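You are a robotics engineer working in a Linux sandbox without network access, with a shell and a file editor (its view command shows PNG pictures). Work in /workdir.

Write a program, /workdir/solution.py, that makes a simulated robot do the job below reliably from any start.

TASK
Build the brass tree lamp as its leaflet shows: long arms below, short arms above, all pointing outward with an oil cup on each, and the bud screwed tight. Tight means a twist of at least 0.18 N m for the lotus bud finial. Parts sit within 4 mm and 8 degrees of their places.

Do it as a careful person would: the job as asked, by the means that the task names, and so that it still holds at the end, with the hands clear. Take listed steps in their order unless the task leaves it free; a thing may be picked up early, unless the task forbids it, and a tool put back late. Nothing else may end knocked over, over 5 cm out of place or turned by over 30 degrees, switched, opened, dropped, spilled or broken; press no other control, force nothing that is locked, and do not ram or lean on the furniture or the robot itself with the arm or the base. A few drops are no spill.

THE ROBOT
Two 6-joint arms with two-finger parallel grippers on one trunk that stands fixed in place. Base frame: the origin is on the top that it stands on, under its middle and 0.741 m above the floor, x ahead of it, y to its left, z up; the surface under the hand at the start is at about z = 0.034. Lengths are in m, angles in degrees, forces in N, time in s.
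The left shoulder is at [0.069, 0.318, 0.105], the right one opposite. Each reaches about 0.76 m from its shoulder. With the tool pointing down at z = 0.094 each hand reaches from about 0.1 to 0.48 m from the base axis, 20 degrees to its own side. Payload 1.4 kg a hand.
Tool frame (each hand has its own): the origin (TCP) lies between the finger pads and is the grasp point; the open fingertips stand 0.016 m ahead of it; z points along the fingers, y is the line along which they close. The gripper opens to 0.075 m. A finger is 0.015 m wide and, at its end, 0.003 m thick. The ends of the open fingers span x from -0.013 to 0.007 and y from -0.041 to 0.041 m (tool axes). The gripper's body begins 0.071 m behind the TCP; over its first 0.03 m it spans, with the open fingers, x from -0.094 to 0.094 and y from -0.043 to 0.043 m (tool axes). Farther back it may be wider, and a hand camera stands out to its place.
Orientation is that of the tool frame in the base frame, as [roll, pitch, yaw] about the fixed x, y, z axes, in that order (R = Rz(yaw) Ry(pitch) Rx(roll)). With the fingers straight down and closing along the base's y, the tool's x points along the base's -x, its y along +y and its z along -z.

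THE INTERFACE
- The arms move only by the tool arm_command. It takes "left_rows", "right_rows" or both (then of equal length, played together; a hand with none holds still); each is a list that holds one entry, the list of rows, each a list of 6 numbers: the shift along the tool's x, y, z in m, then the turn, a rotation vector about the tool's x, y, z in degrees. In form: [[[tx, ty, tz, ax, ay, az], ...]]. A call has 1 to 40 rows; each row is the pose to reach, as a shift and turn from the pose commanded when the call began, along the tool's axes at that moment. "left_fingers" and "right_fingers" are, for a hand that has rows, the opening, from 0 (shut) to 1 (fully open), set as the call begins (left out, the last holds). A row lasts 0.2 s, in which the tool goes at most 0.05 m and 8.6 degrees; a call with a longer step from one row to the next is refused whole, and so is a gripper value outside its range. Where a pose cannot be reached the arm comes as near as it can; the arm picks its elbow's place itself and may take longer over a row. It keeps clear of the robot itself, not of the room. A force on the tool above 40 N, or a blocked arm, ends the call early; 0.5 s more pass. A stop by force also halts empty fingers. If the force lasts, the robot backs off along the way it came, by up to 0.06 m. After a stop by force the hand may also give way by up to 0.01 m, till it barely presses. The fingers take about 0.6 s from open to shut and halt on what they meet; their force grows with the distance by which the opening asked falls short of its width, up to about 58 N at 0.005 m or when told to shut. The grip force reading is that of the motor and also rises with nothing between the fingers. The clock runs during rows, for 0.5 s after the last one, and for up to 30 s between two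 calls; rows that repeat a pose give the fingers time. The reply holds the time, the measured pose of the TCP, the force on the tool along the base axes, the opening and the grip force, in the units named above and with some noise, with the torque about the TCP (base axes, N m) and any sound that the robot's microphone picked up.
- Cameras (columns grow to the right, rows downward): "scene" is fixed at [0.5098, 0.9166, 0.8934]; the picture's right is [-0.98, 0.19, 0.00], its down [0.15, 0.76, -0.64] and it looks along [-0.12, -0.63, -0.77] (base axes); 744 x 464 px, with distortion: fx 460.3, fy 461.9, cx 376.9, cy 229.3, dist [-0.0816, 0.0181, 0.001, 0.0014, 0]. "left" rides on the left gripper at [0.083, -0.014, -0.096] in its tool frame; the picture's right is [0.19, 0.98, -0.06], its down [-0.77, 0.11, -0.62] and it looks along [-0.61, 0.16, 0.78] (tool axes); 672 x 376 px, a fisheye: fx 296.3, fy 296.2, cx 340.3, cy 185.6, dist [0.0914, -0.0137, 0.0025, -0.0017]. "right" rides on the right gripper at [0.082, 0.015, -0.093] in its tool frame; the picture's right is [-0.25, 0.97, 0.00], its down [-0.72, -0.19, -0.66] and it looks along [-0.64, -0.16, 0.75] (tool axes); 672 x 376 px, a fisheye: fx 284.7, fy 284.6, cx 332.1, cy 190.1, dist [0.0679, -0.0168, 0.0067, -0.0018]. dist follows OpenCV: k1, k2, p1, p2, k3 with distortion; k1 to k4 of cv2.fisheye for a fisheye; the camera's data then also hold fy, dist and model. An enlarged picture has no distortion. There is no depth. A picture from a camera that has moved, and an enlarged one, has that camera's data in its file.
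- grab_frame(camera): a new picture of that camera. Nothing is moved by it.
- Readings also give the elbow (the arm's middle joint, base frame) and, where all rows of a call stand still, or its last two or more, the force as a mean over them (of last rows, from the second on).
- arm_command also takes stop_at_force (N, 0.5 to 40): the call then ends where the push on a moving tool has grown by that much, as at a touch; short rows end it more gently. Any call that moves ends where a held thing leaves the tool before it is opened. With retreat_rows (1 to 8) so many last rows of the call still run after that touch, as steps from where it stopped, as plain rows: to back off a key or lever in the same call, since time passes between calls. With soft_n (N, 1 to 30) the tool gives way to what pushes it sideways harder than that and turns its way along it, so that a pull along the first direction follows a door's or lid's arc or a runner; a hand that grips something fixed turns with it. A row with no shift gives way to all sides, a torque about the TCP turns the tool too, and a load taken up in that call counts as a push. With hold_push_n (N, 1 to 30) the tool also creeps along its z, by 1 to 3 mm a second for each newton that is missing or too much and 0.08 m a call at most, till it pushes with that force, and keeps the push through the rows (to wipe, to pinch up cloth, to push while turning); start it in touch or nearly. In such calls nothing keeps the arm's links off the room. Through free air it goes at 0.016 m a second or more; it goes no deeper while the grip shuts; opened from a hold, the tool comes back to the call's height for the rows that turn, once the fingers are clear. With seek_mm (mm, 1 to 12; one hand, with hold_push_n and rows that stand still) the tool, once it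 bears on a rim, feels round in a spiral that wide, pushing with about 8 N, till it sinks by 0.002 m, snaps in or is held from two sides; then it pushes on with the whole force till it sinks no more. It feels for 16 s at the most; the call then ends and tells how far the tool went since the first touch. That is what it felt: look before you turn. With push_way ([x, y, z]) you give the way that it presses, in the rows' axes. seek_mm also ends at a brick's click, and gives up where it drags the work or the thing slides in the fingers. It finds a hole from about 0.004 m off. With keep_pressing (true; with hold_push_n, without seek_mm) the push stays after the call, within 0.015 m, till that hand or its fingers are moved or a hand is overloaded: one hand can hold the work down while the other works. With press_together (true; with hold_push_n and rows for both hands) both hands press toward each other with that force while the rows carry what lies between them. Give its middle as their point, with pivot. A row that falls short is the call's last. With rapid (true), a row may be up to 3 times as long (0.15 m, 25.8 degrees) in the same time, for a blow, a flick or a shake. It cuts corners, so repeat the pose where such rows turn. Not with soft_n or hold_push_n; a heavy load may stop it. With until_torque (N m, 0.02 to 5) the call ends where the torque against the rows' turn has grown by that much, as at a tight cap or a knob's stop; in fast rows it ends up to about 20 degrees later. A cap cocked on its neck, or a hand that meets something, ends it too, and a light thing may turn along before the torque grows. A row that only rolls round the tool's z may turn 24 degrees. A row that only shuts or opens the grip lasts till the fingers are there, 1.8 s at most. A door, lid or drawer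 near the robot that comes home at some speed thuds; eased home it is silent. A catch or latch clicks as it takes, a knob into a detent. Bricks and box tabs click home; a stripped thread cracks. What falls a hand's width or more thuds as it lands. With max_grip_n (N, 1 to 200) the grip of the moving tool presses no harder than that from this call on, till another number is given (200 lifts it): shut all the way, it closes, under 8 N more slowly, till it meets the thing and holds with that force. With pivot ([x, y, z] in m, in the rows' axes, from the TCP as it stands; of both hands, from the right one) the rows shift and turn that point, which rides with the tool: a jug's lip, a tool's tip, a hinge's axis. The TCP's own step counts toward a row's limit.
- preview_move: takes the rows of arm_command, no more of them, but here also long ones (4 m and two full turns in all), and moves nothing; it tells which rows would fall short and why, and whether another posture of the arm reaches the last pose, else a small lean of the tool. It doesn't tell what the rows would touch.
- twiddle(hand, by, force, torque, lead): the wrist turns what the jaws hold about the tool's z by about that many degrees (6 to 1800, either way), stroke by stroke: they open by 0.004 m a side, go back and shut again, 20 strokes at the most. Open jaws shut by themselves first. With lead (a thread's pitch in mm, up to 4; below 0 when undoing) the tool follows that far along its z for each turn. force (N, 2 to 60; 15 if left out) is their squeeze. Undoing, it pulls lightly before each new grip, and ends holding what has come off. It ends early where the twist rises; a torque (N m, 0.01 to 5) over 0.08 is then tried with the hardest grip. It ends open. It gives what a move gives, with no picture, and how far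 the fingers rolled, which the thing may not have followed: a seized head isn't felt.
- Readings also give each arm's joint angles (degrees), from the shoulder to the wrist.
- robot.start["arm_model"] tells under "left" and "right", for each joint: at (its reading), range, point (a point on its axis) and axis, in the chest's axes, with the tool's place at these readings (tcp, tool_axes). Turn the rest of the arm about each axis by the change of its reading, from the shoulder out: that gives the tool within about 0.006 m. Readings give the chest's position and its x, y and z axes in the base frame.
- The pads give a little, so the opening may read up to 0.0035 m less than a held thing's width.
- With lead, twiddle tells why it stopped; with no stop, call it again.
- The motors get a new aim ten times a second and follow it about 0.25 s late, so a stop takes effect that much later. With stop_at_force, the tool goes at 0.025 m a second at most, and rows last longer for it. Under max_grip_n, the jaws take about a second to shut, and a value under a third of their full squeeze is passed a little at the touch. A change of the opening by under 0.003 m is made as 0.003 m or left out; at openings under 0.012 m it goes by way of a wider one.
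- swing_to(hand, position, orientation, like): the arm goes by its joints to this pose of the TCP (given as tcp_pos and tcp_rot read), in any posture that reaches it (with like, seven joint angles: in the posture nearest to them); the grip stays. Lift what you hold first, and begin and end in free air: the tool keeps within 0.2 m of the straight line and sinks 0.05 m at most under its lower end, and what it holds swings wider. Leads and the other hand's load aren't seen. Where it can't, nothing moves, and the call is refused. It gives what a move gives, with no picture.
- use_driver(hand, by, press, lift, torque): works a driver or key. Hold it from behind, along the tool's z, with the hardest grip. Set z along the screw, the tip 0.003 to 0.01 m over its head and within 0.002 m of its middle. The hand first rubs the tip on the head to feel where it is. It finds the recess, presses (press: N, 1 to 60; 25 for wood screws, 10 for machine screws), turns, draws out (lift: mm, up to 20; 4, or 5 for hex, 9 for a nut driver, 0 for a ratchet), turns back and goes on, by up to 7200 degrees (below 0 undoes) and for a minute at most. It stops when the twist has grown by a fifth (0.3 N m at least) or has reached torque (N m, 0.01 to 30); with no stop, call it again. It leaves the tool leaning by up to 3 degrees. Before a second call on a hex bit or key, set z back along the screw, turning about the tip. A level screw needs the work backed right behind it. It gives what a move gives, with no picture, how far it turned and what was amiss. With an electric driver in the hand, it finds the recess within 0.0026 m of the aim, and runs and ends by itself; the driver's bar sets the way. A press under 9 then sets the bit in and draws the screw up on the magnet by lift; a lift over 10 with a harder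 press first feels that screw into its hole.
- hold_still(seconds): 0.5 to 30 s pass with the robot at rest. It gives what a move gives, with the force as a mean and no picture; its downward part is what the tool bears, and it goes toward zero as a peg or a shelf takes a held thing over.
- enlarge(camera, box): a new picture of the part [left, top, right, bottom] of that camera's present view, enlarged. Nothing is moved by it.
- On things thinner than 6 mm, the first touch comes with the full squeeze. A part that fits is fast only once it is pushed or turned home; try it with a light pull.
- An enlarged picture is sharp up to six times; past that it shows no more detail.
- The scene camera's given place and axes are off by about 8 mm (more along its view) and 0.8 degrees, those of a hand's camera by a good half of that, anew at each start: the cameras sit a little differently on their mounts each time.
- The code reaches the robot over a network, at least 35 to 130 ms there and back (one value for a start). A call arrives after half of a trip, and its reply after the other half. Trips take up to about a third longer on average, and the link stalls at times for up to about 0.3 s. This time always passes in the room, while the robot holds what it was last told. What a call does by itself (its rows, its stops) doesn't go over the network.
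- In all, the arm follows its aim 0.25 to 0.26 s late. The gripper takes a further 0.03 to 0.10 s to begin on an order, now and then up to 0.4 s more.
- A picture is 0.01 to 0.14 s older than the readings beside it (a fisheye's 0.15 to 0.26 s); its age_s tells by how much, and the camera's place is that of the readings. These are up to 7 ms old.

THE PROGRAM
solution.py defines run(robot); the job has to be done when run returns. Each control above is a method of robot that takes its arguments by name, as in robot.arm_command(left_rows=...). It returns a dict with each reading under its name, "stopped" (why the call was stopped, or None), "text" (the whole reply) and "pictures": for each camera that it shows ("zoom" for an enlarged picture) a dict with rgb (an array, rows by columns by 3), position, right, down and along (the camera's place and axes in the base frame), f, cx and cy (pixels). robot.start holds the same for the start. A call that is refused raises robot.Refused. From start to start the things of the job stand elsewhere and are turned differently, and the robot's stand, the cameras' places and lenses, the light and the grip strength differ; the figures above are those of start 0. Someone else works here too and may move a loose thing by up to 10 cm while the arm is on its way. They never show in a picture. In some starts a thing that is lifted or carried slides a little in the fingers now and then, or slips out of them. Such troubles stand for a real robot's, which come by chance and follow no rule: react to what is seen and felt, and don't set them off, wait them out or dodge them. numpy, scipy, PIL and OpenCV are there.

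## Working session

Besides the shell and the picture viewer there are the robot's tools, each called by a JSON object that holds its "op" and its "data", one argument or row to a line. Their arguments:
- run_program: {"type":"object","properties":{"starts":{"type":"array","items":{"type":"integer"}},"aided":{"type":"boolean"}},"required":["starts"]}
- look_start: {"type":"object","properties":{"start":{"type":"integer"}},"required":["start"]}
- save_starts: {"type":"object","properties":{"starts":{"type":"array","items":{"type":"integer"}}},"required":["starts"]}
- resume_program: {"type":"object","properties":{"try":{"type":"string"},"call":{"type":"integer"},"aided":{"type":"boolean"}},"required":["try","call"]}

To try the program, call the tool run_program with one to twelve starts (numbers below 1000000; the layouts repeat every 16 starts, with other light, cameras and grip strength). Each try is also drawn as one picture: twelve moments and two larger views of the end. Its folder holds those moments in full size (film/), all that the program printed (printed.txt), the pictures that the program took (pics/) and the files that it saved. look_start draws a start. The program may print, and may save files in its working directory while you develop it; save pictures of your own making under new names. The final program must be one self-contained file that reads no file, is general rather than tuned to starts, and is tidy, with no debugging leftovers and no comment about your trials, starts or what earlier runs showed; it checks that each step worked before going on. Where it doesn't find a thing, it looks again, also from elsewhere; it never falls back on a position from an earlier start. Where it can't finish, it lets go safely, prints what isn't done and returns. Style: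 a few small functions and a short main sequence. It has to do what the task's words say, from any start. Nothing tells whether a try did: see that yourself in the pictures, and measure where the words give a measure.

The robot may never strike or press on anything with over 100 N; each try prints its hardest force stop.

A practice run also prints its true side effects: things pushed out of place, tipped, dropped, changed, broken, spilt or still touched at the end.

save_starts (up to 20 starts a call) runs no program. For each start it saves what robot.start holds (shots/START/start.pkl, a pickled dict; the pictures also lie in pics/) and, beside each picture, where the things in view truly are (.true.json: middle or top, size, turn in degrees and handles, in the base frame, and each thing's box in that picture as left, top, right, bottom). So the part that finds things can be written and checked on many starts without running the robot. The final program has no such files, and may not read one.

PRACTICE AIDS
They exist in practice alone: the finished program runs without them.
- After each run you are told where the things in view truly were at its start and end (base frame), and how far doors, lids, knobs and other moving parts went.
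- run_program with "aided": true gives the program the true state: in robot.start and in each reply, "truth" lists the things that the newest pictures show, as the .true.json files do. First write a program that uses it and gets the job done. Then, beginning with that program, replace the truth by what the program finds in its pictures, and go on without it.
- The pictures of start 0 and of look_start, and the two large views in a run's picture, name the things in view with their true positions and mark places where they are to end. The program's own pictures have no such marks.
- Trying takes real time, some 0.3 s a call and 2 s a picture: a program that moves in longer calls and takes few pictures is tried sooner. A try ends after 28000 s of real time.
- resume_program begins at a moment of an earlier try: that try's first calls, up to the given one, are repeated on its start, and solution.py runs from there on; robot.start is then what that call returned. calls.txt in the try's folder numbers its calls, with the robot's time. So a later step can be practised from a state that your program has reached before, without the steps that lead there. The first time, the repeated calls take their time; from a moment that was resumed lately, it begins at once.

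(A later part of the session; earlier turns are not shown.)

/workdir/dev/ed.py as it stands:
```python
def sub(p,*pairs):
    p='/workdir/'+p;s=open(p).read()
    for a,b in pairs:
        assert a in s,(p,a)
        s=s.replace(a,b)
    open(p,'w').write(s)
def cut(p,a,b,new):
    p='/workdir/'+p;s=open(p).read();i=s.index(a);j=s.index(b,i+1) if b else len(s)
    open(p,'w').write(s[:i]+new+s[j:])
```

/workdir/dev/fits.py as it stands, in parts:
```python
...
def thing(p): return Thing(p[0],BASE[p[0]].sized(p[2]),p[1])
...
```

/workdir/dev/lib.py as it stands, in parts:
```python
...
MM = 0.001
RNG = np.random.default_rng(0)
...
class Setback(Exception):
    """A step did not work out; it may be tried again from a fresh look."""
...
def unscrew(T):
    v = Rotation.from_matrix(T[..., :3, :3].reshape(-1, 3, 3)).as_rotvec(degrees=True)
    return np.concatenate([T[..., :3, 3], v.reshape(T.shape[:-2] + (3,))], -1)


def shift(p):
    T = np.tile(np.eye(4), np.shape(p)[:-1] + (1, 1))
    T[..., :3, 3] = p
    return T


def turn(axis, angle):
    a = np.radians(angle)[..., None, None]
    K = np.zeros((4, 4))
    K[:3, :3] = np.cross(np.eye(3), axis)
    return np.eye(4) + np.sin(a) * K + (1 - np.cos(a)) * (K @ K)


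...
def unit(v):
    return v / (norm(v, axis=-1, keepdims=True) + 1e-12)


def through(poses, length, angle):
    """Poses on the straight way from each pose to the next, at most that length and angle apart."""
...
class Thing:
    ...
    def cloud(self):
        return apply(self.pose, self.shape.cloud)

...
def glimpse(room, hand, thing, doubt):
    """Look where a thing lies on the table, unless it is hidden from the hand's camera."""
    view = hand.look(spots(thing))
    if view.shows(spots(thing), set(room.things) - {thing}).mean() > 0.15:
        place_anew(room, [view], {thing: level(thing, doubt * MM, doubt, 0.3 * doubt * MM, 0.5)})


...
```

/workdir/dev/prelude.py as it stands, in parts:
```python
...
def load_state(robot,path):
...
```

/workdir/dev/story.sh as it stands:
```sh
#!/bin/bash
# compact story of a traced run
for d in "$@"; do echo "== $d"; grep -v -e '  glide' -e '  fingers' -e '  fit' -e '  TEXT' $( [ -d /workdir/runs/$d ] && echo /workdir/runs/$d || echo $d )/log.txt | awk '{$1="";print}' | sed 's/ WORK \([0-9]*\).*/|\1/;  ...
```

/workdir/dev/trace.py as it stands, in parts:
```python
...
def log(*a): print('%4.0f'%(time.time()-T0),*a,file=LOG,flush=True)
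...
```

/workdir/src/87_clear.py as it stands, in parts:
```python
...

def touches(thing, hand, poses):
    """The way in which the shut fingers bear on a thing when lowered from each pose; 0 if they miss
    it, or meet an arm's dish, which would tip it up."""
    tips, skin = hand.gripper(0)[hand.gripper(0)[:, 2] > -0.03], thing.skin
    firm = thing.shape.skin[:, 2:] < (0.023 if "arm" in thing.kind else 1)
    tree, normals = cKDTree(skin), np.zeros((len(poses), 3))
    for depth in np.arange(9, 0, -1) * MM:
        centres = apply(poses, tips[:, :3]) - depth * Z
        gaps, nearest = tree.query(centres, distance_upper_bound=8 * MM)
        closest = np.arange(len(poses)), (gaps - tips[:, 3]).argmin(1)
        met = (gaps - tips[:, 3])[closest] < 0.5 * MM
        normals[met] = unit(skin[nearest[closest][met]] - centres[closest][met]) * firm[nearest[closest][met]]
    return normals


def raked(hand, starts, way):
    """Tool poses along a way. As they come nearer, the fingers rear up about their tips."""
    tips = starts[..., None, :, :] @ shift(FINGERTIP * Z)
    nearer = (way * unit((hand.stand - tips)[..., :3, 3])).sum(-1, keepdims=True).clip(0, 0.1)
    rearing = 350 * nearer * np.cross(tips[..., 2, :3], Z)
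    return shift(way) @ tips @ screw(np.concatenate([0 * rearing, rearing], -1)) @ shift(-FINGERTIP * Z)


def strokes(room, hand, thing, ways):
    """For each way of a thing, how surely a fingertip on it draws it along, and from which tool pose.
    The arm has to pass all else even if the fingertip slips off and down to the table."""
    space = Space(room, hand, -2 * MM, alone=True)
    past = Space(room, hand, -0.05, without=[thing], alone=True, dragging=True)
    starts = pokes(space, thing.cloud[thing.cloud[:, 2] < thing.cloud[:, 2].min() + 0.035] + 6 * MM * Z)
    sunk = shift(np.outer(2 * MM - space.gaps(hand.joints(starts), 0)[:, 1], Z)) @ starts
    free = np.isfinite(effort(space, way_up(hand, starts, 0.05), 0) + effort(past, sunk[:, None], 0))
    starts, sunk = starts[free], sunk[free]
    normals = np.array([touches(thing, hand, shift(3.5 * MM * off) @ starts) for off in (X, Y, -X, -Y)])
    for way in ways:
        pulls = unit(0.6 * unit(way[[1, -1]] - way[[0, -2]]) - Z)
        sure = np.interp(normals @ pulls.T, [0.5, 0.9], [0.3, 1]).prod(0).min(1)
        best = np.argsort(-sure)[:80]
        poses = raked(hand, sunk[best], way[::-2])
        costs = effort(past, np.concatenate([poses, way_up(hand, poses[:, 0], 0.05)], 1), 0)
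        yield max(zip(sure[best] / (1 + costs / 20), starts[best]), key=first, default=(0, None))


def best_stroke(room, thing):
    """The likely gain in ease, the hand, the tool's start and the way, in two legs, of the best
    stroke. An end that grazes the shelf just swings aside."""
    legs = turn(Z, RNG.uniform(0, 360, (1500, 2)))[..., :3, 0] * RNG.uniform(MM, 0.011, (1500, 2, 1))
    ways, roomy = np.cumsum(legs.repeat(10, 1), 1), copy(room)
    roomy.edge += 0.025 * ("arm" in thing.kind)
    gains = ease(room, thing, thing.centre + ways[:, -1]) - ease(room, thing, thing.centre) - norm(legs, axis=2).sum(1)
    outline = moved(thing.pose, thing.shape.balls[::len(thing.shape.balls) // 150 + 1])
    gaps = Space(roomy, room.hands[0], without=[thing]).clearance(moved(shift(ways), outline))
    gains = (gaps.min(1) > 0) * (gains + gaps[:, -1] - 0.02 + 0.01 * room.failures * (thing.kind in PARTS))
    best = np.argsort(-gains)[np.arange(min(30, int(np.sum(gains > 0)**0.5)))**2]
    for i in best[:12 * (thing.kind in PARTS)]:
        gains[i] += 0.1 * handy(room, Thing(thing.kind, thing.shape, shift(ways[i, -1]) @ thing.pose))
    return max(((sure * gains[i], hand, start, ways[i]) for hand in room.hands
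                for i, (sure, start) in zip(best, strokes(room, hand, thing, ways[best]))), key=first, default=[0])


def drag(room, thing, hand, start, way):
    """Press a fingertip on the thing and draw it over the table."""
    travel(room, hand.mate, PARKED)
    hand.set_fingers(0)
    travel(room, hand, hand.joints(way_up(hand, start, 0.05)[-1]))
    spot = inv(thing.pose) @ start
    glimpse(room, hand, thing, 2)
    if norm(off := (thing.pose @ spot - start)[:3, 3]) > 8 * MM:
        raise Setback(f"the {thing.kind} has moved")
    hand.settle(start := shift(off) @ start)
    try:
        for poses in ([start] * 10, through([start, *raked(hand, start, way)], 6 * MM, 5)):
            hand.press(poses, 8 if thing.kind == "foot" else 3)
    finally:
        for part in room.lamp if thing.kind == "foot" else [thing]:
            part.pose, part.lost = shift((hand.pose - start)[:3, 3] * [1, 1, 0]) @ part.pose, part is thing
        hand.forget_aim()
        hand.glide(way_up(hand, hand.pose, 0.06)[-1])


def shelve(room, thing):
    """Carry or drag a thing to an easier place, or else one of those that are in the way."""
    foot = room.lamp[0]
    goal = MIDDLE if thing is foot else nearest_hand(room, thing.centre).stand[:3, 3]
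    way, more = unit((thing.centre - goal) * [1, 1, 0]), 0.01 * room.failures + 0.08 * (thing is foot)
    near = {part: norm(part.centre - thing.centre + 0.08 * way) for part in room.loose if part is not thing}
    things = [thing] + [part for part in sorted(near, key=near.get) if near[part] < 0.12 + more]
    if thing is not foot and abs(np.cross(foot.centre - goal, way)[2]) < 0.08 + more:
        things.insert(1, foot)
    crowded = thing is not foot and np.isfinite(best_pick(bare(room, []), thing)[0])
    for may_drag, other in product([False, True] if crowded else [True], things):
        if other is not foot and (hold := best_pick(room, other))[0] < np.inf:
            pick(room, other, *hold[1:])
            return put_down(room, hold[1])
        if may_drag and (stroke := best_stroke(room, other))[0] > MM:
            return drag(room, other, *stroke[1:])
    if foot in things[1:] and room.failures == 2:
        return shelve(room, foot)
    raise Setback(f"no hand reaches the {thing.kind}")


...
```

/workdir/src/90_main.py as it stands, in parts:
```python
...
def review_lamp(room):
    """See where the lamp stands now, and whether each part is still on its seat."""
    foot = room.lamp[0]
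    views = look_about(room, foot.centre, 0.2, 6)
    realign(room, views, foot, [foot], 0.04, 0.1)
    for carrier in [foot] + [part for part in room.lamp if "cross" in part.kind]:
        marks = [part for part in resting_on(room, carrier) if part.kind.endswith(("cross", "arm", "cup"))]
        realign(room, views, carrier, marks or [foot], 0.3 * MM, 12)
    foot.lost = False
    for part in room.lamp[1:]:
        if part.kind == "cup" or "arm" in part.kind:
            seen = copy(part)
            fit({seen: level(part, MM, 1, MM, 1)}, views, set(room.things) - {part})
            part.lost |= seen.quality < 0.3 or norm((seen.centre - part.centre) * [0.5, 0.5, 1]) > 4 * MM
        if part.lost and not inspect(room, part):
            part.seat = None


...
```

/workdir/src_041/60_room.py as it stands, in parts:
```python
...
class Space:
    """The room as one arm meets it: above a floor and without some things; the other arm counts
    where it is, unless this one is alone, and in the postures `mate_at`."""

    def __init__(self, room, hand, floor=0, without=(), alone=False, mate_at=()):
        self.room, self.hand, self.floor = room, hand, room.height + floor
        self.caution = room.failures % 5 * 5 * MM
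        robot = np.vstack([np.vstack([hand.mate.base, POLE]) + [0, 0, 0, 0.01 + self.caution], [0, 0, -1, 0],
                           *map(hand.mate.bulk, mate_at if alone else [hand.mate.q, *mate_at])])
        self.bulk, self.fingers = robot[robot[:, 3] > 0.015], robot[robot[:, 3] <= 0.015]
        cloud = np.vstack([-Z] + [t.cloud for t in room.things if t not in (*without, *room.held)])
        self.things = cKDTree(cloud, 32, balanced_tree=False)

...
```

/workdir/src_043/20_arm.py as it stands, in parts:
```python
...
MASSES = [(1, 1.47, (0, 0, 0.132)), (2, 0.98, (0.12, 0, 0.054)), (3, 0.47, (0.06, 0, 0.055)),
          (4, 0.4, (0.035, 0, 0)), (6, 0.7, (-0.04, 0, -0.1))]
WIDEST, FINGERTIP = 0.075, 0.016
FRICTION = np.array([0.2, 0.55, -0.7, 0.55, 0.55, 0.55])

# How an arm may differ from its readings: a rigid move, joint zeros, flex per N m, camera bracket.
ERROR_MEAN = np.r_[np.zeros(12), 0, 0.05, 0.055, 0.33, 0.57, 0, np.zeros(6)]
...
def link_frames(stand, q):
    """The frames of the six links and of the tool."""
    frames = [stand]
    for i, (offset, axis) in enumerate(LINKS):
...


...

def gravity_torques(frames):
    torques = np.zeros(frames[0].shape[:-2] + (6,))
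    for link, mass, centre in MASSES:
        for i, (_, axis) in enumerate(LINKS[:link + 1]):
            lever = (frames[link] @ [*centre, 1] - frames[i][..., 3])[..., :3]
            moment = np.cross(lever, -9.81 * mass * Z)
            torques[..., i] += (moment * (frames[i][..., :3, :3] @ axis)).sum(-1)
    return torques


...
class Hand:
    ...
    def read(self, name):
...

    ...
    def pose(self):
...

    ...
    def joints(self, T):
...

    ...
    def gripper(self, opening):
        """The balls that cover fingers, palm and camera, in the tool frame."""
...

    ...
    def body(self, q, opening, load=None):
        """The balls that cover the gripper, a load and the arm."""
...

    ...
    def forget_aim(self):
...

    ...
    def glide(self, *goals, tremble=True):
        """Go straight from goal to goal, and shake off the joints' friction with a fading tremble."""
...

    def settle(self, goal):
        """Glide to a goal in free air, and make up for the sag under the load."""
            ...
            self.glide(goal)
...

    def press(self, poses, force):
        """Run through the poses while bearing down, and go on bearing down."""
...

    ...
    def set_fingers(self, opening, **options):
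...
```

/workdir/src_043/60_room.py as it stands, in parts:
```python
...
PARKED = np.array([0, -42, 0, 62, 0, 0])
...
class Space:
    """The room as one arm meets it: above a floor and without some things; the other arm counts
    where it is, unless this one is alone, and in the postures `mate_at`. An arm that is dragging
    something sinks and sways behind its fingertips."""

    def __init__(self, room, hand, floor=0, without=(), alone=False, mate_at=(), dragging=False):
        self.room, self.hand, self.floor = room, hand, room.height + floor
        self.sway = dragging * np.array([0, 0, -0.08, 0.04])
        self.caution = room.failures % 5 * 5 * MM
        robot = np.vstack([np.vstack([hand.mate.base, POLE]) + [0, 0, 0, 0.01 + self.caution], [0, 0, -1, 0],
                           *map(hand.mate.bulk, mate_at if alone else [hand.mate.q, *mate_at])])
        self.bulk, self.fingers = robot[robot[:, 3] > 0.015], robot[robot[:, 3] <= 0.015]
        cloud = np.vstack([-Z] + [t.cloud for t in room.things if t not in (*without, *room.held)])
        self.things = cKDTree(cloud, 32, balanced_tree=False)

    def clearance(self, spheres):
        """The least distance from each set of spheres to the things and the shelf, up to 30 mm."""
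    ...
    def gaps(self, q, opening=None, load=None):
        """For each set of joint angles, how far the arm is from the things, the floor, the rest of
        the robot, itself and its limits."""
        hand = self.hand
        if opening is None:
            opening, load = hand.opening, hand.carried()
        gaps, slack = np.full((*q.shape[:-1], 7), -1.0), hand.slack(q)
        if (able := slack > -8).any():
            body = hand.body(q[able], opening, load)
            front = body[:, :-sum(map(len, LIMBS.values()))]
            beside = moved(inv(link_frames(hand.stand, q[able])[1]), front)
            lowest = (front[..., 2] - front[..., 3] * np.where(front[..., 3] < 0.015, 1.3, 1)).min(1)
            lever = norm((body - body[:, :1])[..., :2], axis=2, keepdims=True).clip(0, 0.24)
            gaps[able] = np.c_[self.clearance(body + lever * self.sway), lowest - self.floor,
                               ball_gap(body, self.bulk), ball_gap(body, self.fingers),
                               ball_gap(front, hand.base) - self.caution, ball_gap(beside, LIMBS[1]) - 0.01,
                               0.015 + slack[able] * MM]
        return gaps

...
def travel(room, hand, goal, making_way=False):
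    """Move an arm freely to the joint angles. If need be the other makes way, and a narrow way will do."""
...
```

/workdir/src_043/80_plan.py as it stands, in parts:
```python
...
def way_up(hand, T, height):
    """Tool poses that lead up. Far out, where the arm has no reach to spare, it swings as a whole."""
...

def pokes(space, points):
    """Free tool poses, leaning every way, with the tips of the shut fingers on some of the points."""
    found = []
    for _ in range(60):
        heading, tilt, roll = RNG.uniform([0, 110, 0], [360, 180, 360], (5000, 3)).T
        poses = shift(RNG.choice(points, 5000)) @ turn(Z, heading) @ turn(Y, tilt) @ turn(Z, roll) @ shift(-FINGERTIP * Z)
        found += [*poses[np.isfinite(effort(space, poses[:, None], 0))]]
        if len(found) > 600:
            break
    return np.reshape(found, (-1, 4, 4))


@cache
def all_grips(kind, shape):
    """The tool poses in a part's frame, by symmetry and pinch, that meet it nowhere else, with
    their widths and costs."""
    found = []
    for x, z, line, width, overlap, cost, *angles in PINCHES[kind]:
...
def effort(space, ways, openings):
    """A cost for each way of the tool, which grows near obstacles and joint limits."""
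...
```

```bash
cd /workdir/dev && python3 - <<'E'
from ed import *
sub('src/20_arm.py',('''def gravity_torques(frames):
    torques = np.zeros(frames[0].shape[:-2] + (6,))
    for link, mass, centre in MASSES:''','''def gravity_torques(frames, masses=MASSES):
    torques = np.zeros(frames[0].shape[:-2] + (6,))
    for link, mass, centre in masses:'''),
('''0.55, 0.55, 0.55])
''','''0.55, 0.55, 0.55])
GIVE = np.array([0.18, 0.18, 0.18, 3.3, 4.7, 4.7])  # degrees per N m
'''))
sub('src/60_room.py',('''and in the postures `mate_at`. An arm that is dragging
    something sinks and sways behind its fingertips."""''','''and in the postures `mate_at`."""'''),
(', mate_at=(), dragging=False):',', mate_at=()):'),
('''        self.sway = dragging * np.array([0, 0, -0.08, 0.04])
''',''),
('''            lever = norm((body - body[:, :1])[..., :2], axis=2, keepdims=True).clip(0, 0.24)
''',''),('body + lever * self.sway','body'))
cut('src/80_plan.py','def pokes(','@cache','''def pokes(space, points):
    """Free tool poses, leaning every way they can, with the tips of the shut fingers on some of the points."""
    found, good = [], []
    for _ in range(60):
        angles = RNG.uniform([0, 110, 0], [360, 180, 360], (5000, 3))
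        if good:
            angles[:1000] = RNG.normal(RNG.choice(good, 1000), 8)
        heading, tilt, roll = angles.T
        poses = shift(RNG.choice(points, 5000)) @ turn(Z, heading) @ turn(Y, tilt) @ turn(Z, roll) @ shift(-FINGERTIP * Z)
        free = np.isfinite(effort(space, poses[:, None], 0))
        found, good = [*found, *poses[free]], [*good, *angles[free]]
        if len(found) > 800:
            break
    return np.reshape(found, (-1, 4, 4))


''')
cut('src/87_clear.py','def touches(','    tree, normals','''def touches(thing, hand, poses):
    """The way in which the shut fingers bear on a thing when lowered from each pose; 0 if they miss
    it, and less on an arm's dish, where they may tip it up."""
    tips, skin = hand.gripper(0)[hand.gripper(0)[:, 2] > -0.03], thing.skin
    firm = np.interp(thing.shape.skin[:, 2:] * ("arm" in thing.kind), [0.022, 0.029, 0.031], [1, 0.8, 0])
''')
cut('src/87_clear.py','def strokes(','def best_stroke(','''def strokes(room, hand, thing, ways):
    """For each way of a thing, how surely a fingertip on it draws it along, and from which tool pose."""
    space, past = (Space(room, hand, -2 * MM, without, alone=True) for without in ([], [thing]))
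    starts = pokes(space, thing.cloud[thing.shape.cloud[:, 2] < (0.025 if "arm" in thing.kind else 0.035)] + 6 * MM * Z)
    starts = starts[np.isfinite(effort(space, way_up(hand, starts, 0.05), 0)
                                + effort(past, shift(-6 * MM * Z) @ starts[:, None], 0))]
    normals = np.array([touches(thing, hand, shift(3.5 * MM * off) @ starts) for off in (X, Y, -X, -Y)])
    for way in ways:
        pulls = unit(0.6 * unit(way[[1, -1]] - way[[0, -2]]) - Z)
        sure = np.interp(normals @ pulls.T, [0.5, 0.9], [0.3, 1]).prod(0).min(1)
        best = np.argsort(-sure)[:80]
        poses = raked(hand, starts[best], way[::-2] - 6 * MM * Z)
        costs = effort(past, np.concatenate([poses, way_up(hand, poses[:, 0], 0.05)], 1), 0)
        yield max(zip(sure[best] / (1 + costs / 10), starts[best]), key=first, default=(0, None))


''')
cut('src/87_clear.py','def drag(','def shelve(','''def rake(hand, space, poses, force):
    """Bear down along the poses, with the soft joints wound up so that the wrist does not sink.
    Stop short if a slip has brought the gripper down near something."""
    trim = hand.trim
    hand.glide(poses[0], tremble=False)
    poses = through(poses, 6 * MM, 5)
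    for some in [[hand.goal] * 6, *np.array_split(poses, len(poses) // 2)]:
        if space.clearance(hand.body(hand.joints(some[-1] @ inv(hand.goal) @ hand.pose), 0)) < -2 * MM:
            break
        weight = 6, (force + 2.5) / 9.81, FINGERTIP * Z
        hand.trim = trim + GIVE * gravity_torques(link_frames(hand.stand, hand.q), [weight])
        hand.press(some, force)
    hand.trim = trim


def drag(room, thing, hand, start, way):
    """Press a fingertip on the thing and draw it over the table."""
    travel(room, hand.mate, PARKED)
    hand.set_fingers(0)
    travel(room, hand, hand.joints(way_up(hand, start, 0.05)[-1]))
    spot = inv(thing.pose) @ start
    glimpse(room, hand, thing, 2)
    if norm(off := (thing.pose @ spot - start)[:3, 3]) > 8 * MM:
        raise Setback(f"the {thing.kind} has moved")
    hand.settle(start := shift(off) @ start)
    try:
        rake(hand, Space(room, hand, without=[thing]), raked(hand, start, np.vstack([0 * Z, way]) - 6 * MM * Z),
             8 if thing.kind == "foot" else 1)
    finally:
        for part in room.lamp if thing.kind == "foot" else [thing]:
            part.pose, part.lost = shift((hand.pose - start)[:3, 3] * [1, 1, 0]) @ part.pose, part is thing
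        hand.glide(way_up(hand, hand.goal, 0.055)[-1])
        hand.forget_aim()


''')
s=open('/workdir/dev/trace.py').read()
s+='''
_rake=rake
def rake(hand,space,poses,force):
    _p=hand.press;t0=(poses[0]@shift(FINGERTIP*Z))[:3,3]
    log('    rake from h %.1f'%((t0[2]-space.room.height)*1e3),np.round((poses[10]-poses[0])[:2,3]*1e3),np.round((poses[-1]-poses[0])[:2,3]*1e3),hand.joints(poses[0]).round(0))
    def p(some,f):
        _p(some,f);T=hand.pose@shift(FINGERTIP*Z);G=some[-1]@shift(FINGERTIP*Z)
        log('      tip',np.round((T[:3,3]-t0)*1e3),'err',np.round((T-G)[:3,3]*1e3,1),np.round(unscrew(T@inv(G))[3:],1),'F',hand.read('ft_force'),'gap %.0f'%(1e3*space.clearance(hand.body(hand.q,0))))
    hand.press=p
    try: _rake(hand,space,poses,force)
    finally: del hand.press
'''
open('/workdir/dev/trace.py','w').write(s)
E
cd /workdir && python3 build.py lib && cd dev && export OMP_NUM_THREADS=1; (timeout 550 python3 t_dr7.py 0 > /tmp/a0 2>&1 &  timeout 550 python3 t_dr7.py 1 > /tmp/a1 2>&1; wait); cat /tmp/a0 /tmp/a1
```

```text
043_start56 4 0.0714 sure 0.91 tip [81.  9.  8.] pitch 30 way [-33.  31.] [-36.  99.] [  2.  72. -49.   8.  10. -76.] 18s
043_start56 4 0.0757 sure 0.92 tip [78.  9.  7.] pitch 31 way [-22.  72.] [-25.  97.] [ -1.  74. -55.  15.  22. -88.] 21s
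043_start56 4 0.0870 sure 0.44 tip [84. 14. 25.] pitch 30 way [-51. -61.] [-142. -101.] [  1.  64. -34.   0. -11.  91.] 20s
043_start56 7 0.0592 sure 0.37 tip [84. 14. 25.] pitch 32 way [-77.  73.] [-151.  115.] [ -1.  72. -49.   8.  -4.  98.] 12s
043_start56 7 0.0857 sure 0.36 tip [90. 15. 25.] pitch 25 way [-55.  51.] [-119.  110.] [  2.  68. -39.  -3.   9. -81.] 16s
043_start56 7 0.1352 sure 0.52 tip [84. 14. 25.] pitch 25 way [-63.  62.] [-129.  123.] [ -2.  71. -44.   2.  25. -91.] 14s
043_start86 3 0.2063 sure 0.86 tip [43.  8. 10.] pitch 20 way [-97. -49.] [-168.    1.] [  9.  82. -60.  -2. -12.  88.] 23s
043_start86 3 0.2089 sure 0.81 tip [38.  8. 12.] pitch 21 way [-89. -29.] [-190.   -8.] [  7.  85. -65.   1.  -2.  87.] 21s
043_start86 3 0.1985 sure 0.87 tip [43.  8. 10.] pitch 22 way [-70. -37.] [-161.   -9.] [  8.  84. -65.   3.  -7.  89.] 23s
040_start38 6 0.1492 sure 0.65 tip [43.  8. 10.] pitch 21 way [-94. -55.] [-169.   20.] [  9.  83. -62.   0. -10.  91.] 22s
040_start38 6 0.1567 sure 0.72 tip [77. 10. 10.] pitch 25 way [-71. -34.] [-165.  -22.] [  7.  79. -58.   5. -13.  88.] 21s
040_start38 6 0.1492 sure 0.91 tip [68.  9.  6.] pitch 20 way [-25.  -4.] [-94. -48.] [  9.  80. -56.  -3. -18.  84.] 23s
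043_start56 5 0.0941 sure 0.44 tip [84. 14. 25.] pitch 32 way [-23.  98.] [-105.  118.] [ -0.  66. -39.   5.  -8.  97.] 15s
043_start56 5 0.1332 sure 0.61 tip [84. 14. 25.] pitch 35 way [-73.  67.] [-135.  153.] [ -2.  68. -44.  10.  -2.  97.] 16s
043_start56 5 0.1504 sure 0.62 tip [84. 14. 25.] pitch 27 way [-80.  71.] [-148.  146.] [ -1.  66. -36.  -0.  22. -89.] 17s
039_start40 3 0.0344 sure 0.54 tip [88. 13. 23.] pitch 31 way [-54. -32.] [-69. -48.] [ -6.  69. -42.   5.  13.  91.] 14s
039_start40 3 0.0226 sure 0.13 tip [88. 14. 24.] pitch 29 way [-100.  -32.] [-127.  -95.] [ -5.  68. -41.   2.  13.  78.] 12s
039_start40 3 0.0231 sure 0.33 tip [88. 14. 24.] pitch 33 way [-46. -20.] [-76. -10.] [ -5.  70. -47.  11.  12.  89.] 12s
041_start54 3 0.1630 sure 0.89 tip [48.  8.  7.] pitch 23 way [-63. -26.] [-128.  -28.] [  8.  86. -69.   6. -10.  94.] 21s
041_start54 3 0.1806 sure 0.80 tip [38.  8. 12.] pitch 21 way [-77. -27.] [-173.  -38.] [  9.  83. -60.  -2.  -9.  93.] 23s
041_start54 3 0.1974 sure 0.78 tip [51.  9.  7.] pitch 19 way [-91. -41.] [-194.  -41.] [ 10.  82. -58.  -4. -17.  92.] 19s
042_start55 5 0.1633 sure 1.00 tip [48.  9. 13.] pitch 45 way [-40. -65.] [-82. -85.] [ -1.  61. -38.  22.   5. -93.] 13s
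042_start55 5 0.1766 sure 1.00 tip [43. 10. 14.] pitch 33 way [-36. -52.] [-89. -90.] [ -9.  58. -22.  -2.   4.  81.] 12s
042_start55 5 0.1661 sure 1.00 tip [31.  8. 21.] pitch 40 way [-71. -83.] [ -98. -119.] [ -3.  64. -39.  18. -19.  98.] 12s
```

```bash
cd /workdir && grep -n " 27[3-5]\.[0-9] s" runs/043_start56/calls.txt; ls dev/main_*; cd dev && python3 - <<'E'
from ed import *
sub('src/90_main.py',('''    foot.lost = False
''','''    foot.lost = False
    for thing in room.loose:
        thing.handy = False
'''))
E
cat > main_r.py <<'E'
_run=run
def run(robot):
    global Room
    room=load_state(robot,'/workdir/runs/043_start56/state4.pkl');Room=lambda r:room
    room.places=np.array([(*t.centre[:2],room.height) for t in room.things])
    global deliver
    def deliver(room,plan): room.failures=99;raise Setback('dev end')
    _run(robot)
E
cd .. && python3 build.py dev/prelude.py dev/trace.py dev/main_r.py
```

```text
178:178 274.8 s arm_command
179:179 274.9 s enlarge
dev/main_c.py
dev/main_close.py
dev/main_k.py
dev/main_p.py
dev/main_q.py
dev/main_survey.py
dev/main_x.py
```

{"op": "resume_program", "data": {
  "try": "043_start56",
  "call": 179,
  "aided": true
}}

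```text
start 56: the program ran to its end; ended at 699 s after 241 calls; force stops 0; side effects: none; picture: runs/046_start56/film.png
truly, at the start (base frame, m): lamp foot middle [0.378, 0.232, 0.084], turned -116.0 degrees; large cross middle [0.48, 0.348, 0.002], turned 120.0 degrees; long lamp arm middle [0.817, 0.341, -0.001], turned -128.0 degrees; oil cup middle [0.187, 0.162, 0.007], turned 45.0 degrees; long lamp arm middle [0.643, 0.351, 0.026], turned -36.0 degrees; oil cup middle [0.42, 0.635, 0.007], turned 148.0 degrees; long lamp arm middle [0.45, 0.436, -0.001], turned -8.0 degrees; oil cup middle [0.595, 0.558, 0.007], turned 4.0 degrees; long lamp arm middle [0.605, 0.202, -0.001], turned 158.0 degrees; oil cup middle [0.661, 0.53, 0.007], turned 120.0 degrees; small cross middle [0.52, 0.156, 0.002], turned 75.0 degrees; oil cup middle [0.461, 0.104, 0.007], turned 81.0 degrees; short lamp arm middle [0.354, -0.148, -0.001], turned -89.0 degrees; oil cup middle [0.226, 0.243, 0.007], turned -168.0 degrees; short lamp arm middle [0.176, -0.042, -0.001], turned 125.0 degrees; oil cup middle [0.103, 0.018, 0.007], turned 19.0 degrees
truly, at the end (base frame, m): lamp foot middle [0.378, 0.232, 0.084], turned -116.0 degrees; large cross middle [0.525, 0.59, 0.002], turned -93.0 degrees; long lamp arm middle [0.674, 0.249, -0.001], turned -132.0 degrees; oil cup middle [0.187, 0.162, 0.007], turned 45.0 degrees; long lamp arm middle [0.434, 0.598, 0.005], turned 43.0 degrees; oil cup middle [0.417, 0.634, 0.007], turned 146.0 degrees; long lamp arm middle [0.45, 0.436, -0.001], turned -8.0 degrees; oil cup middle [0.595, 0.558, 0.007], turned 4.0 degrees; long lamp arm middle [0.605, 0.202, -0.001], turned 158.0 degrees; oil cup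 middle [0.661, 0.53, 0.007], turned 120.0 degrees; small cross middle [0.442, 0.541, 0.002], turned 158.0 degrees; short lamp arm middle [0.168, -0.163, -0.001], turned 144.0 degrees; oil cup middle [0.461, 0.104, 0.007], turned 81.0 degrees; short lamp arm middle [0.354, -0.148, -0.001], turned -89.0 degrees; oil cup middle [0.226, 0.243, 0.007], turned -168.0 degrees; short lamp arm middle [0.176, -0.042, -0.001], turned 125.0 degrees
Setback: dev end
Not done: 1 x large cross not fitted, 1 x spacer not fitted, 1 x small cross not fitted, 1 x bud not fitted, 4 x long arm not fitted, 4 x short arm not fitted, 8 x cup not fitted, the bud's twist is 0.00 N m.
```

```bash
cd /workdir && dev/story.sh 046_start56; grep -E "WORK|rake|tip|glide drag|block" runs/046_start56/log.txt | cut -c1-150
```

```text
== 046_start56
|1,look_about,shelve LA,drag LA L,rake from h 12.4 [-82. -14.] [-126. -95.] [ 1. 70. -44. 3. ,tip [ 0. -1. 1.] err [ 0.1 -0.8 1. ] [-0. -0.2 -0. ] F [-1.,tip [-7. -1. 1.] err [1.4 0.2 1.4] [ 0.1 -0.7 -0. ] F [4.2 ,tip [-17. -3. -0.] err [ 0.1 0.7 -0.1] [0.3 0.2 0.1] F [1. ,tip [-26. -5. -1.] err [-0. -0.4 -0.7] [ 0.4 -0. -0.2] F [ ,tip [-35. -5. -2.] err [ 0.1 1.1 -1.8] [ 0.4 0. -0.1] F [ 2,tip [-46. -7. -3.] err [-3.1 0.9 -2.9] [ 0.4 0.9 -0. ] F [ ,tip [-54. -9. -4.] err [-1.9 0.3 -3.5] [ 0.3 0.7 -0.1] F [ ,tip [-66. -11. -4.] err [-5.1 0.4 -4.3] [ 0.3 1.8 -0. ] F [,tip [-73. -13. -4.] err [-3.6 0.2 -4.5] [ 0.3 1. -0.1] F [-,tip [-79. -13. -4.] err [-0.9 1.2 -3.9] [ 0.4 0.4 -0. ] F [,tip [-89. -16. -3.] err [-2.2 -0.3 -3.3] [ 0.1 0.7 -0.1] F ,tip [-98. -24. -7.] err [-6.7 0.5 -7.2] [ 0.3 1.9 -0.4] F [,tip [-100. -29. -7.] err [-4.8 3.1 -7.1] [ 0.7 1.1 -0.3] F ,tip [-107. -39. -8.] err [-7. 1.1 -8.4] [ 0.7 1.6 -0.6] F [,tip [-110. -46. -10.] err [-5.1 2.2 -9.8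] [ 0.7 1.4 -0.4] F,tip [-115. -54. -10.] err [-6.3 2.7 -9.7] [ 0.8 1.9 -0.1] F,tip [-117. -57. -10.] err [-3.5 7.3 -9.9] [1.4 1.2 0.6] F [,tip [-122. -65. -10.] err [-4. 7.9 -9.7] [1.6 1.2 0.6] F [2,tip [-127. -73. -9.] err [-4.5 8. -9.5] [1.4 1.1 0.6] F [3.,tip [-131. -80. -10.] err [-4.1 8.8 -9.5] [1.6 1. 0.6] F [2,tip [-137. -89. -9.] err [-4.9 7.8 -9.4] [1.4 1. 0.5] F [3. |2,look_about,shelve LA,drag LA L,rake from h 12.8 [-47. -87.] [-69. -94.] [ 6. 60. -35. 20. ,tip [-2. -0. -2.] err [-1.9 -0.1 -2.1] [ 0. 0.4 -0. ] F [-1,tip [-4. -6. -2.] err [ 0.8 2.8 -2.4] [ 0.6 -0.2 0.2] F [3.,tip [-10. -16. -4.] err [ 0. 0.9 -3.7] [0.3 0.1 0.2] F [ 3.,tip [-17. -23. -5.] err [-1.5 3. -4.8] [0.8 0.4 0.2] F [2.3,tip [-23. -33. -6.] err [-2.5 2. -6.1] [0.8 0.6 0.2] F [ 2.,tip [-28. -41. -8.] err [-3.5 2.3 -7.9] [0.8 0.6 0. ] F [ 2,tip [-36. -49. -11.] err [ -5.6 3.3 -10.5] [0.9 1.4 0.3] F ,tip [-39. -55. -11.] err [ -3.9 6.1 -10.7] [1.5 1. 0.6] F [,tip [-44. -63. -11.] err [ -3.8 6.8 -10.9] [1.5 0.8 0.4] F ,tip [-48. -72. -11.] err [ -3.3 6.2 -10.7] [1.7 1. 0.3] F [,tip [-53. -80. -10.] err [ -3.4 6.9 -10.4] [1.7 0.8 0.5] F ,tip [-59. -85. -11.] err [ -4.7 3.7 -11. ] [1.1 1.3 0.3] F ,tip [-60. -85. -11.] err [ -0.8 4.4 -10.8] [1. 0.1 0.3] F [,tip [-63. -86. -11.] err [ 0.4 4.7 -10.6] [ 1.1 -0.3 0.3] F,tip [-73. -89. -12.] err [ -4.4 3.1 -11.5] [1.1 1.1 0.3] F ,tip [-73. -90. -11.] err [ -0.6 3.4 -11.1] [0.9 0.1 0.2] F  |3,look_about,shelve LA,drag LA L,rake from h 13.3 [-18. -77.] [-49. -71.] [ -4. 63. -46. 35.,tip [-2. -2. -3.] err [-1.7 -1.7 -2.9] [-0. 0.6 -0.1] F [-2,tip [-3. -6. -3.] err [-1.4 1.5 -2.8] [ 0.4 0.3 -0. ] F [-4,tip [ -6. -14. -3.] err [-2.3 1.8 -2.9] [ 0.4 0.4 -0. ] F [,tip [ -8. -20. -3.] err [-2. 3. -3.1] [0.7 0.5 0. ] F [0.3 ,tip [-11. -28. -3.] err [-3.3 2.4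 -3.2] [0.4 0.7 0. ] F [-2,tip [-13. -36. -3.] err [-3. 2.3 -3.3] [0.5 0.5 0.2] F [-2.,tip [-14. -43. -3.] err [-2. 3. -3.4] [0.7 0.2 0.3] F [1.2 ,tip [-16. -52. -4.] err [-2.8 1.9 -3.6] [0.5 0.8 0.1] F [-2,tip [-18. -59. -4.] err [-2.7 2.7 -4. ] [0.6 0.5 0.3] F [-2,tip [-19. -67. -4.] err [-2. 1.9 -3.9] [0.4 0.3 0.2] F [0.8,tip [-22. -75. -4.] err [-2.7 1.5 -4.4] [0.3 0.9 0.2] F [-2,tip [-26. -75. -4.] err [ 0.1 0.4 -3.6] [ 0.1 -0.3 0.2] F [,tip [-33. -75. -3.] err [-0.7 -0.8 -3.5] [-0. 0.1 -0.1] F [,tip [-41. -74. -4.] err [-2.3 -0.4 -4. ] [-0.3 0.8 -0.2] F ,tip [-49. -72. -4.] err [-3.4 -0.1 -3.7] [-0.3 1.2 0.1] F [,tip [-54. -72. -4.] err [-2.4 -1.1 -3.6] [-0.5 0.9 -0. ] F  |4,look_about,shelve LA,drag LA L,rake from h 10.1 [-9. 5.] [-16. -3.] [-13. 56. -30. 29. 8. ,tip [ 0. -1. -3.] err [ 0. -1. -2.6] [-0.3 0.1 -0.2] F [-1.,tip [ 0. -1. -3.] err [ 2.2 -2.1 -2.5] [-0.2 -0.5 -0.2] F [,tip [-3. -0. -3.] err [ 1.1 -2.2 -3. ] [-0.4 -0.1 -0.3] F [,tip [-7. 1. -4.] err [-0.8 -2. -3.6] [-0.2 0.3 -0.2] F [-0.,tip [-9. 1. -4.] err [-1.1 -3.1 -3.6] [-0.4 0.6 -0.5] F [-1,tip [-10. 1. -4.] err [-0.3 -3.7 -3.9] [-0.5 0.4 -0.4] F [-,tip [-11. 1. -4.] err [ 0.5 -2.7 -4.2] [-0.5 0.2 -0.5] F [ ,tip [-14. -1. -4.] err [-0.9 -2.3 -4.1] [-0.5 0.6 -0.5] F [,tip [-15. -3. -5.] err [-1.4 -2.8 -5.5] [-0.4 0.8 -0.7] F [,tip [-18. -4. -9.] err [-3. -2.7 -8.6] [-0.4 1. -0.5] F [-2,tip [-19. -5. -9.] err [-2.2 -1.5 -8.8] [-0.1 0.8 -0.4] F [ |5,look_about,pick LX L,!!dev end,put_down L,
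 199 WORK 1 t 274.9 cpu 1 MB 113
 295     rake from h 12.4 [-82. -14.] [-126.  -95.] [  1.  70. -44.   3.  15. -81.]
 296     glide rake [ 0.2 -0.3  2.5] [ 0.  -0.6  0.1] z13.2 F [-0.5 -1.2  1. ] T [0.   0.04 0.01]
 298       tip [ 0. -1.  1.] err [ 0.1 -0.8  1. ] [-0.  -0.2 -0. ] F [-1.6 -0.1  2.8] gap 2
 299       tip [-7. -1.  1.] err [1.4 0.2 1.4] [ 0.1 -0.7 -0. ] F [4.2 0.7 2.3] gap 3
 300       tip [-17.  -3.  -0.] err [ 0.1  0.7 -0.1] [0.3 0.2 0.1] F [1.  0.1 2.6] gap 5
 301       tip [-26.  -5.  -1.] err [-0.  -0.4 -0.7] [ 0.4 -0.  -0.2] F [ 2.7 -0.2  1.7] gap 8
 302       tip [-35.  -5.  -2.] err [ 0.1  1.1 -1.8] [ 0.4  0.  -0.1] F [ 2.5 -0.1  1.6] gap 12
 304       tip [-46.  -7.  -3.] err [-3.1  0.9 -2.9] [ 0.4  0.9 -0. ] F [ 1.9 -0.2  3. ] gap 13
 305       tip [-54.  -9.  -4.] err [-1.9  0.3 -3.5] [ 0.3  0.7 -0.1] F [ 0.3 -0.6  1.1] gap 12
 306       tip [-66. -11.  -4.] err [-5.1  0.4 -4.3] [ 0.3  1.8 -0. ] F [-2.3 -0.5  0.2] gap 9
 307       tip [-73. -13.  -4.] err [-3.6  0.2 -4.5] [ 0.3  1.  -0.1] F [-3.   0.3  1.5] gap 7
 308       tip [-79. -13.  -4.] err [-0.9  1.2 -3.9] [ 0.4  0.4 -0. ] F [3.1 0.3 0.8] gap 6
 309       tip [-89. -16.  -3.] err [-2.2 -0.3 -3.3] [ 0.1  0.7 -0.1] F [-2.7 -1.   0.8] gap 3
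 311       tip [-98. -24.  -7.] err [-6.7  0.5 -7.2] [ 0.3  1.9 -0.4] F [-3.2 -0.8  0.2] gap -0
 312       tip [-100.  -29.   -7.] err [-4.8  3.1 -7.1] [ 0.7  1.1 -0.3] F [3.2 2.  1.4] gap 1
 313       tip [-107.  -39.   -8.] err [-7.   1.1 -8.4] [ 0.7  1.6 -0.6] F [ 0.9 -0.6 -0.5] gap -0
 315       tip [-110.  -46.  -10.] err [-5.1  2.2 -9.8] [ 0.7  1.4 -0.4] F [4.1 0.8 2.1] gap 0
 316       tip [-115.  -54.  -10.] err [-6.3  2.7 -9.7] [ 0.8  1.9 -0.1] F [-3.2 -0.3  0.4] gap 0
 316       tip [-117.  -57.  -10.] err [-3.5  7.3 -9.9] [1.4 1.2 0.6] F [1.7 2.4 2.7] gap 0
 317       tip [-122.  -65.  -10.] err [-4.   7.9 -9.7] [1.6 1.2 0.6] F [2.5 1.6 1.7] gap 1
 318       tip [-127.  -73.   -9.] err [-4.5  8.  -9.5] [1.4 1.1 0.6] F [3.9 2.7 1.8] gap 1
 319       tip [-131.  -80.  -10.] err [-4.1  8.8 -9.5] [1.6 1.  0.6] F [2.6 3.  3.6] gap 2
 320       tip [-137.  -89.   -9.] err [-4.9  7.8 -9.4] [1.4 1.  0.5] F [3.8 1.9 1.9] gap 3
 322     glide drag [-0.5  0.1 -2. ] [-0.1  0.  -0.1] z69.8 F [ 1.  -0.1 -0.1] T [ 0.01 -0.01  0.  ]
 322 WORK 2 t 375.1 cpu 44 MB 310
 352   fit9 large block q0.91 [-1.4  0.5  0.2] [0.  0.  0.2]
 383     rake from h 12.8 [-47. -87.] [-69. -94.] [  6.  60. -35.  20.  -7. -72.]
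 384     glide rake [-0.6 -0.3  1.9] [ 0.  -0.  -0.1] z16.5 F [-0.2 -0.1 -0.1] T [ 0.01  0.03 -0.02]
 386       tip [-2. -0. -2.] err [-1.9 -0.1 -2.1] [ 0.   0.4 -0. ] F [-1.9 -0.7  1.1] gap 4
 387       tip [-4. -6. -2.] err [ 0.8  2.8 -2.4] [ 0.6 -0.2  0.2] F [3.1 0.4 1.8] gap 6
 388       tip [-10. -16.  -4.] err [ 0.   0.9 -3.7] [0.3 0.1 0.2] F [ 3.1 -0.1  1.5] gap 6
 389       tip [-17. -23.  -5.] err [-1.5  3.  -4.8] [0.8 0.4 0.2] F [2.3 1.2 1.7] gap 5
 390       tip [-23. -33.  -6.] err [-2.5  2.  -6.1] [0.8 0.6 0.2] F [ 2.7 -0.2  1.2] gap 5
 390       tip [-28. -41.  -8.] err [-3.5  2.3 -7.9] [0.8 0.6 0. ] F [ 2.8 -0.6  1.4] gap 5
 392       tip [-36. -49. -11.] err [ -5.6   3.3 -10.5] [0.9 1.4 0.3] F [-2.2  0.6  0.2] gap 3
 392       tip [-39. -55. -11.] err [ -3.9   6.1 -10.7] [1.5 1.  0.6] F [-3.6 -0.4  0.5] gap 4
 393       tip [-44. -63. -11.] err [ -3.8   6.8 -10.9] [1.5 0.8 0.4] F [-2.8  2.3  1.6] gap 4
 394       tip [-48. -72. -11.] err [ -3.3   6.2 -10.7] [1.7 1.  0.3] F [-3.   2.7  4.1] gap 6
 394       tip [-53. -80. -10.] err [ -3.4   6.9 -10.4] [1.7 0.8 0.5] F [-1.   1.4  1.5] gap 7
 395       tip [-59. -85. -11.] err [ -4.7   3.7 -11. ] [1.1 1.3 0.3] F [-2.2  1.8 -0.2] gap 6
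 396       tip [-60. -85. -11.] err [ -0.8   4.4 -10.8] [1.  0.1 0.3] F [1.3 1.3 2.2] gap 6
 397       tip [-63. -86. -11.] err [  0.4   4.7 -10.6] [ 1.1 -0.3  0.3] F [1.3 1.2 1.4] gap 6
 398       tip [-73. -89. -12.] err [ -4.4   3.1 -11.5] [1.1 1.1 0.3] F [-3.1  1.2  1.3] gap 2
 398       tip [-73. -90. -11.] err [ -0.6   3.4 -11.1] [0.9 0.1 0.2] F [2.7 1.  3.6] gap 2
 401     glide drag [-1.7 -0.4 -6.6] [ 0.1 -0.1  0. ] z66.0 F [-1.1  0.4 -0.7] T [ 0.    0.01 -0.02]
 401 WORK 3 t 450.7 cpu 63 MB 323
 430   fit12 large block q0.89 [-2.   1.6 -0. ] [0.2 0.  0.3]
 468     rake from h 13.3 [-18. -77.] [-49. -71.] [ -4.  63. -46.  35.  -2.  78.]
 469     glide rake [-1.3  0.3  1.3] [0.2 0.2 0. ] z17.8 F [0.4 0.1 0.1] T [-0.02  0.04 -0.02]
 470       tip [-2. -2. -3.] err [-1.7 -1.7 -2.9] [-0.   0.6 -0.1] F [-2.5  0.   1.5] gap 17
 472       tip [-3. -6. -3.] err [-1.4  1.5 -2.8] [ 0.4  0.3 -0. ] F [-4.   0.2  1.3] gap 18
 473       tip [ -6. -14.  -3.] err [-2.3  1.8 -2.9] [ 0.4  0.4 -0. ] F [-1.5  0.8  1.2] gap 20
 474       tip [ -8. -20.  -3.] err [-2.   3.  -3.1] [0.7 0.5 0. ] F [0.3 0.9 2.6] gap 22
 475       tip [-11. -28.  -3.] err [-3.3  2.4 -3.2] [0.4 0.7 0. ] F [-2.7  1.   1.7] gap 24
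 476       tip [-13. -36.  -3.] err [-3.   2.3 -3.3] [0.5 0.5 0.2] F [-2.   1.1  1.1] gap 26
 477       tip [-14. -43.  -3.] err [-2.   3.  -3.4] [0.7 0.2 0.3] F [1.2 0.1 1.6] gap 28
 478       tip [-16. -52.  -4.] err [-2.8  1.9 -3.6] [0.5 0.8 0.1] F [-2.4  1.8  0.2] gap 30
 479       tip [-18. -59.  -4.] err [-2.7  2.7 -4. ] [0.6 0.5 0.3] F [-2.6  0.8  1.1] gap 30
 480       tip [-19. -67.  -4.] err [-2.   1.9 -3.9] [0.4 0.3 0.2] F [0.8 1.8 1.1] gap 30
 481       tip [-22. -75.  -4.] err [-2.7  1.5 -4.4] [0.3 0.9 0.2] F [-2.5  1.9  0.6] gap 25
 482       tip [-26. -75.  -4.] err [ 0.1  0.4 -3.6] [ 0.1 -0.3  0.2] F [ 4.4 -0.2  2.1] gap 28
 483       tip [-33. -75.  -3.] err [-0.7 -0.8 -3.5] [-0.   0.1 -0.1] F [ 4.6 -0.5  2. ] gap 28
 484       tip [-41. -74.  -4.] err [-2.3 -0.4 -4. ] [-0.3  0.8 -0.2] F [ 1.6 -1.2  4. ] gap 23
 486       tip [-49. -72.  -4.] err [-3.4 -0.1 -3.7] [-0.3  1.2  0.1] F [-2.5  0.8  1.6] gap 19
 487       tip [-54. -72.  -4.] err [-2.4 -1.1 -3.6] [-0.5  0.9 -0. ] F [ 1.7 -0.6  3.3] gap 16
 489     glide drag [-0.9 -0.1 -2.6] [-0.   0.5  0.2] z70.6 F [ 3.  -0.3  0. ] T [-0.02  0.03  0.  ]
 489 WORK 4 t 532.0 cpu 82 MB 323
 520   fit15 large block q0.93 [-0.2 -2.4 -0.1] [ 0.  -0.  -0.1]
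 554     rake from h 10.1 [-9.  5.] [-16.  -3.] [-13.  56. -30.  29.   8.  90.]
 555     glide rake [ 1.3 -1.1  1.7] [-0.1 -0.4  0.3] z15.3 F [ 0.5 -0.2  1.1] T [ 0.    0.03 -0.01]
 557       tip [ 0. -1. -3.] err [ 0.  -1.  -2.6] [-0.3  0.1 -0.2] F [-1.4  0.3  1.8] gap 18
 558       tip [ 0. -1. -3.] err [ 2.2 -2.1 -2.5] [-0.2 -0.5 -0.2] F [ 2.  -0.5  2.4] gap 18
 559       tip [-3. -0. -3.] err [ 1.1 -2.2 -3. ] [-0.4 -0.1 -0.3] F [ 2.  -1.3  1.8] gap 17
 560       tip [-7.  1. -4.] err [-0.8 -2.  -3.6] [-0.2  0.3 -0.2] F [-0.3  0.5  0.2] gap 16
 561       tip [-9.  1. -4.] err [-1.1 -3.1 -3.6] [-0.4  0.6 -0.5] F [-1.9  0.9  1.8] gap 16
 562       tip [-10.   1.  -4.] err [-0.3 -3.7 -3.9] [-0.5  0.4 -0.4] F [-2.3 -0.1  1. ] gap 16
 563       tip [-11.   1.  -4.] err [ 0.5 -2.7 -4.2] [-0.5  0.2 -0.5] F [ 1.3 -0.4  2.2] gap 15
 565       tip [-14.  -1.  -4.] err [-0.9 -2.3 -4.1] [-0.5  0.6 -0.5] F [ 2.7 -1.4  2.7] gap 14
 566       tip [-15.  -3.  -5.] err [-1.4 -2.8 -5.5] [-0.4  0.8 -0.7] F [ 1.6 -0.6  0.9] gap 12
 568       tip [-18.  -4.  -9.] err [-3.  -2.7 -8.6] [-0.4  1.  -0.5] F [-2.   0.4  0.4] gap 8
 569       tip [-19.  -5.  -9.] err [-2.2 -1.5 -8.8] [-0.1  0.8 -0.4] F [ 0.1 -0.2  2.5] gap 8
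 571     glide drag [ 0.4 -0.3 -3.7] [ 0.  -0.1  0.1] z65.4 F [-2.3  0.2  0.5] T [ 0.02 -0.02  0.03]
 571 WORK 5 t 608.5 cpu 100 MB 323
 600   fit18 large block q0.92 [-2.1  3.9  0.1] [ 0.1  0.  -1.9]
```

```bash
cd /workdir/dev && python3 - <<'E'
from ed import *
cut('src/87_clear.py','def rake(','def drag(','''def rake(hand, space, poses, force):
    """Bear down along the poses, with the soft joints wound up so that the wrist does not sink.
    Where a slip to the table would bring the gripper down on something, go in short steps and check."""
    hand.glide(poses[0], tremble=False)
    trim, poses = hand.trim, through([*[poses[0]] * 5, *poses], 7 * MM, 5)
    drop = (poses[0] @ shift(FINGERTIP * Z))[2, 3] - space.floor
    risky = space.clearance(hand.body(hand.joints(shift(-drop * Z) @ poses[5:]), 0)) < 0
    for some in np.split(poses, 5 + np.flatnonzero(risky)[::2]):
        if space.clearance(hand.body(hand.joints(some[-1] @ inv(hand.goal) @ hand.pose), 0)) < -2 * MM:
            break
        weight = 6, (force + 2.5) / 9.81, FINGERTIP * Z
        hand.trim = trim + GIVE * gravity_torques(link_frames(hand.stand, hand.joints(some)), [weight])
        hand.press(some, force)
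    hand.trim = trim


''')
sub('src/87_clear.py',('8 if thing.kind == "foot" else 1','8 if thing.kind == "foot" else 2'))
E
sed -i 's/grep -E "\(.*\)"/&/' story.sh; cat story.sh
cat > main_r.py <<'E'
_run=run
def run(robot):
    global Room
    n=os.getcwd().split('start')[-1]
    room=load_state(robot,'/workdir/runs/%s_start%s/state%d.pkl'%({'56':('043',n,4),'86':('043',n,3),'73':('043',n,2),'55':('042',n,2),'49':('042',n,2),'40':('039',n,3)}[n]));Room=lambda r:room
    room.places=np.array([(*t.centre[:2],room.height) for t in room.things])
    global deliver
    def deliver(room,plan): room.failures=99;raise Setback('dev end')
    _run(robot)
E
cd .. && python3 build.py dev/prelude.py dev/trace.py dev/main_r.py
for a in "043_start86 3" "043_start73 2" "042_start55 2" "042_start49 2" "039_start40 3"; do set -- $a; t=$(grep "WORK $2 " runs/$1/log.txt | awk '{print $5}'); echo $1 $t $(grep " $t s" runs/$1/calls.txt | tail -1); done
```

```text
#!/bin/bash
# compact story of a traced run
for d in "$@"; do echo "== $d"; grep -v -e '  glide' -e '  fingers' -e '  fit' -e '  TEXT' $( [ -d /workdir/runs/$d ] && echo /workdir/runs/$d || echo $d )/log.txt | awk '{$1="";print}' | sed 's/ WORK \([0-9]*\).*/|\1/; s/long arm/LA/; s/short arm/SA/; s/large cross/LX/; s/small cross/SX/; s/ left/ L/; s/ right/ R/; s/hand_over.*/ho/; s/SETBACK the /!!/; s/SETBACK /!!/; s/insert \(.\).*/ins\1/; s/pick \(.\) /\1:/' | cut -c1-60 | tr '\n' ',' | sed 's/, /,/g;s/,|/ |/g'; echo; done
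043_start86 254.4 166 254.4 s arm_command
043_start73 189.6 132 189.6 s arm_command
042_start55 181.3 130 181.3 s arm_command
042_start49 166.9 129 166.9 s arm_command
039_start40 249.5 171 249.5 s arm_command
```

```bash
cd /workdir && sed -i "s/-e '  TEXT'/-e '  TEXT' -e '  rake' -e '  tip'/" dev/story.sh
```

```text
(no output)
```

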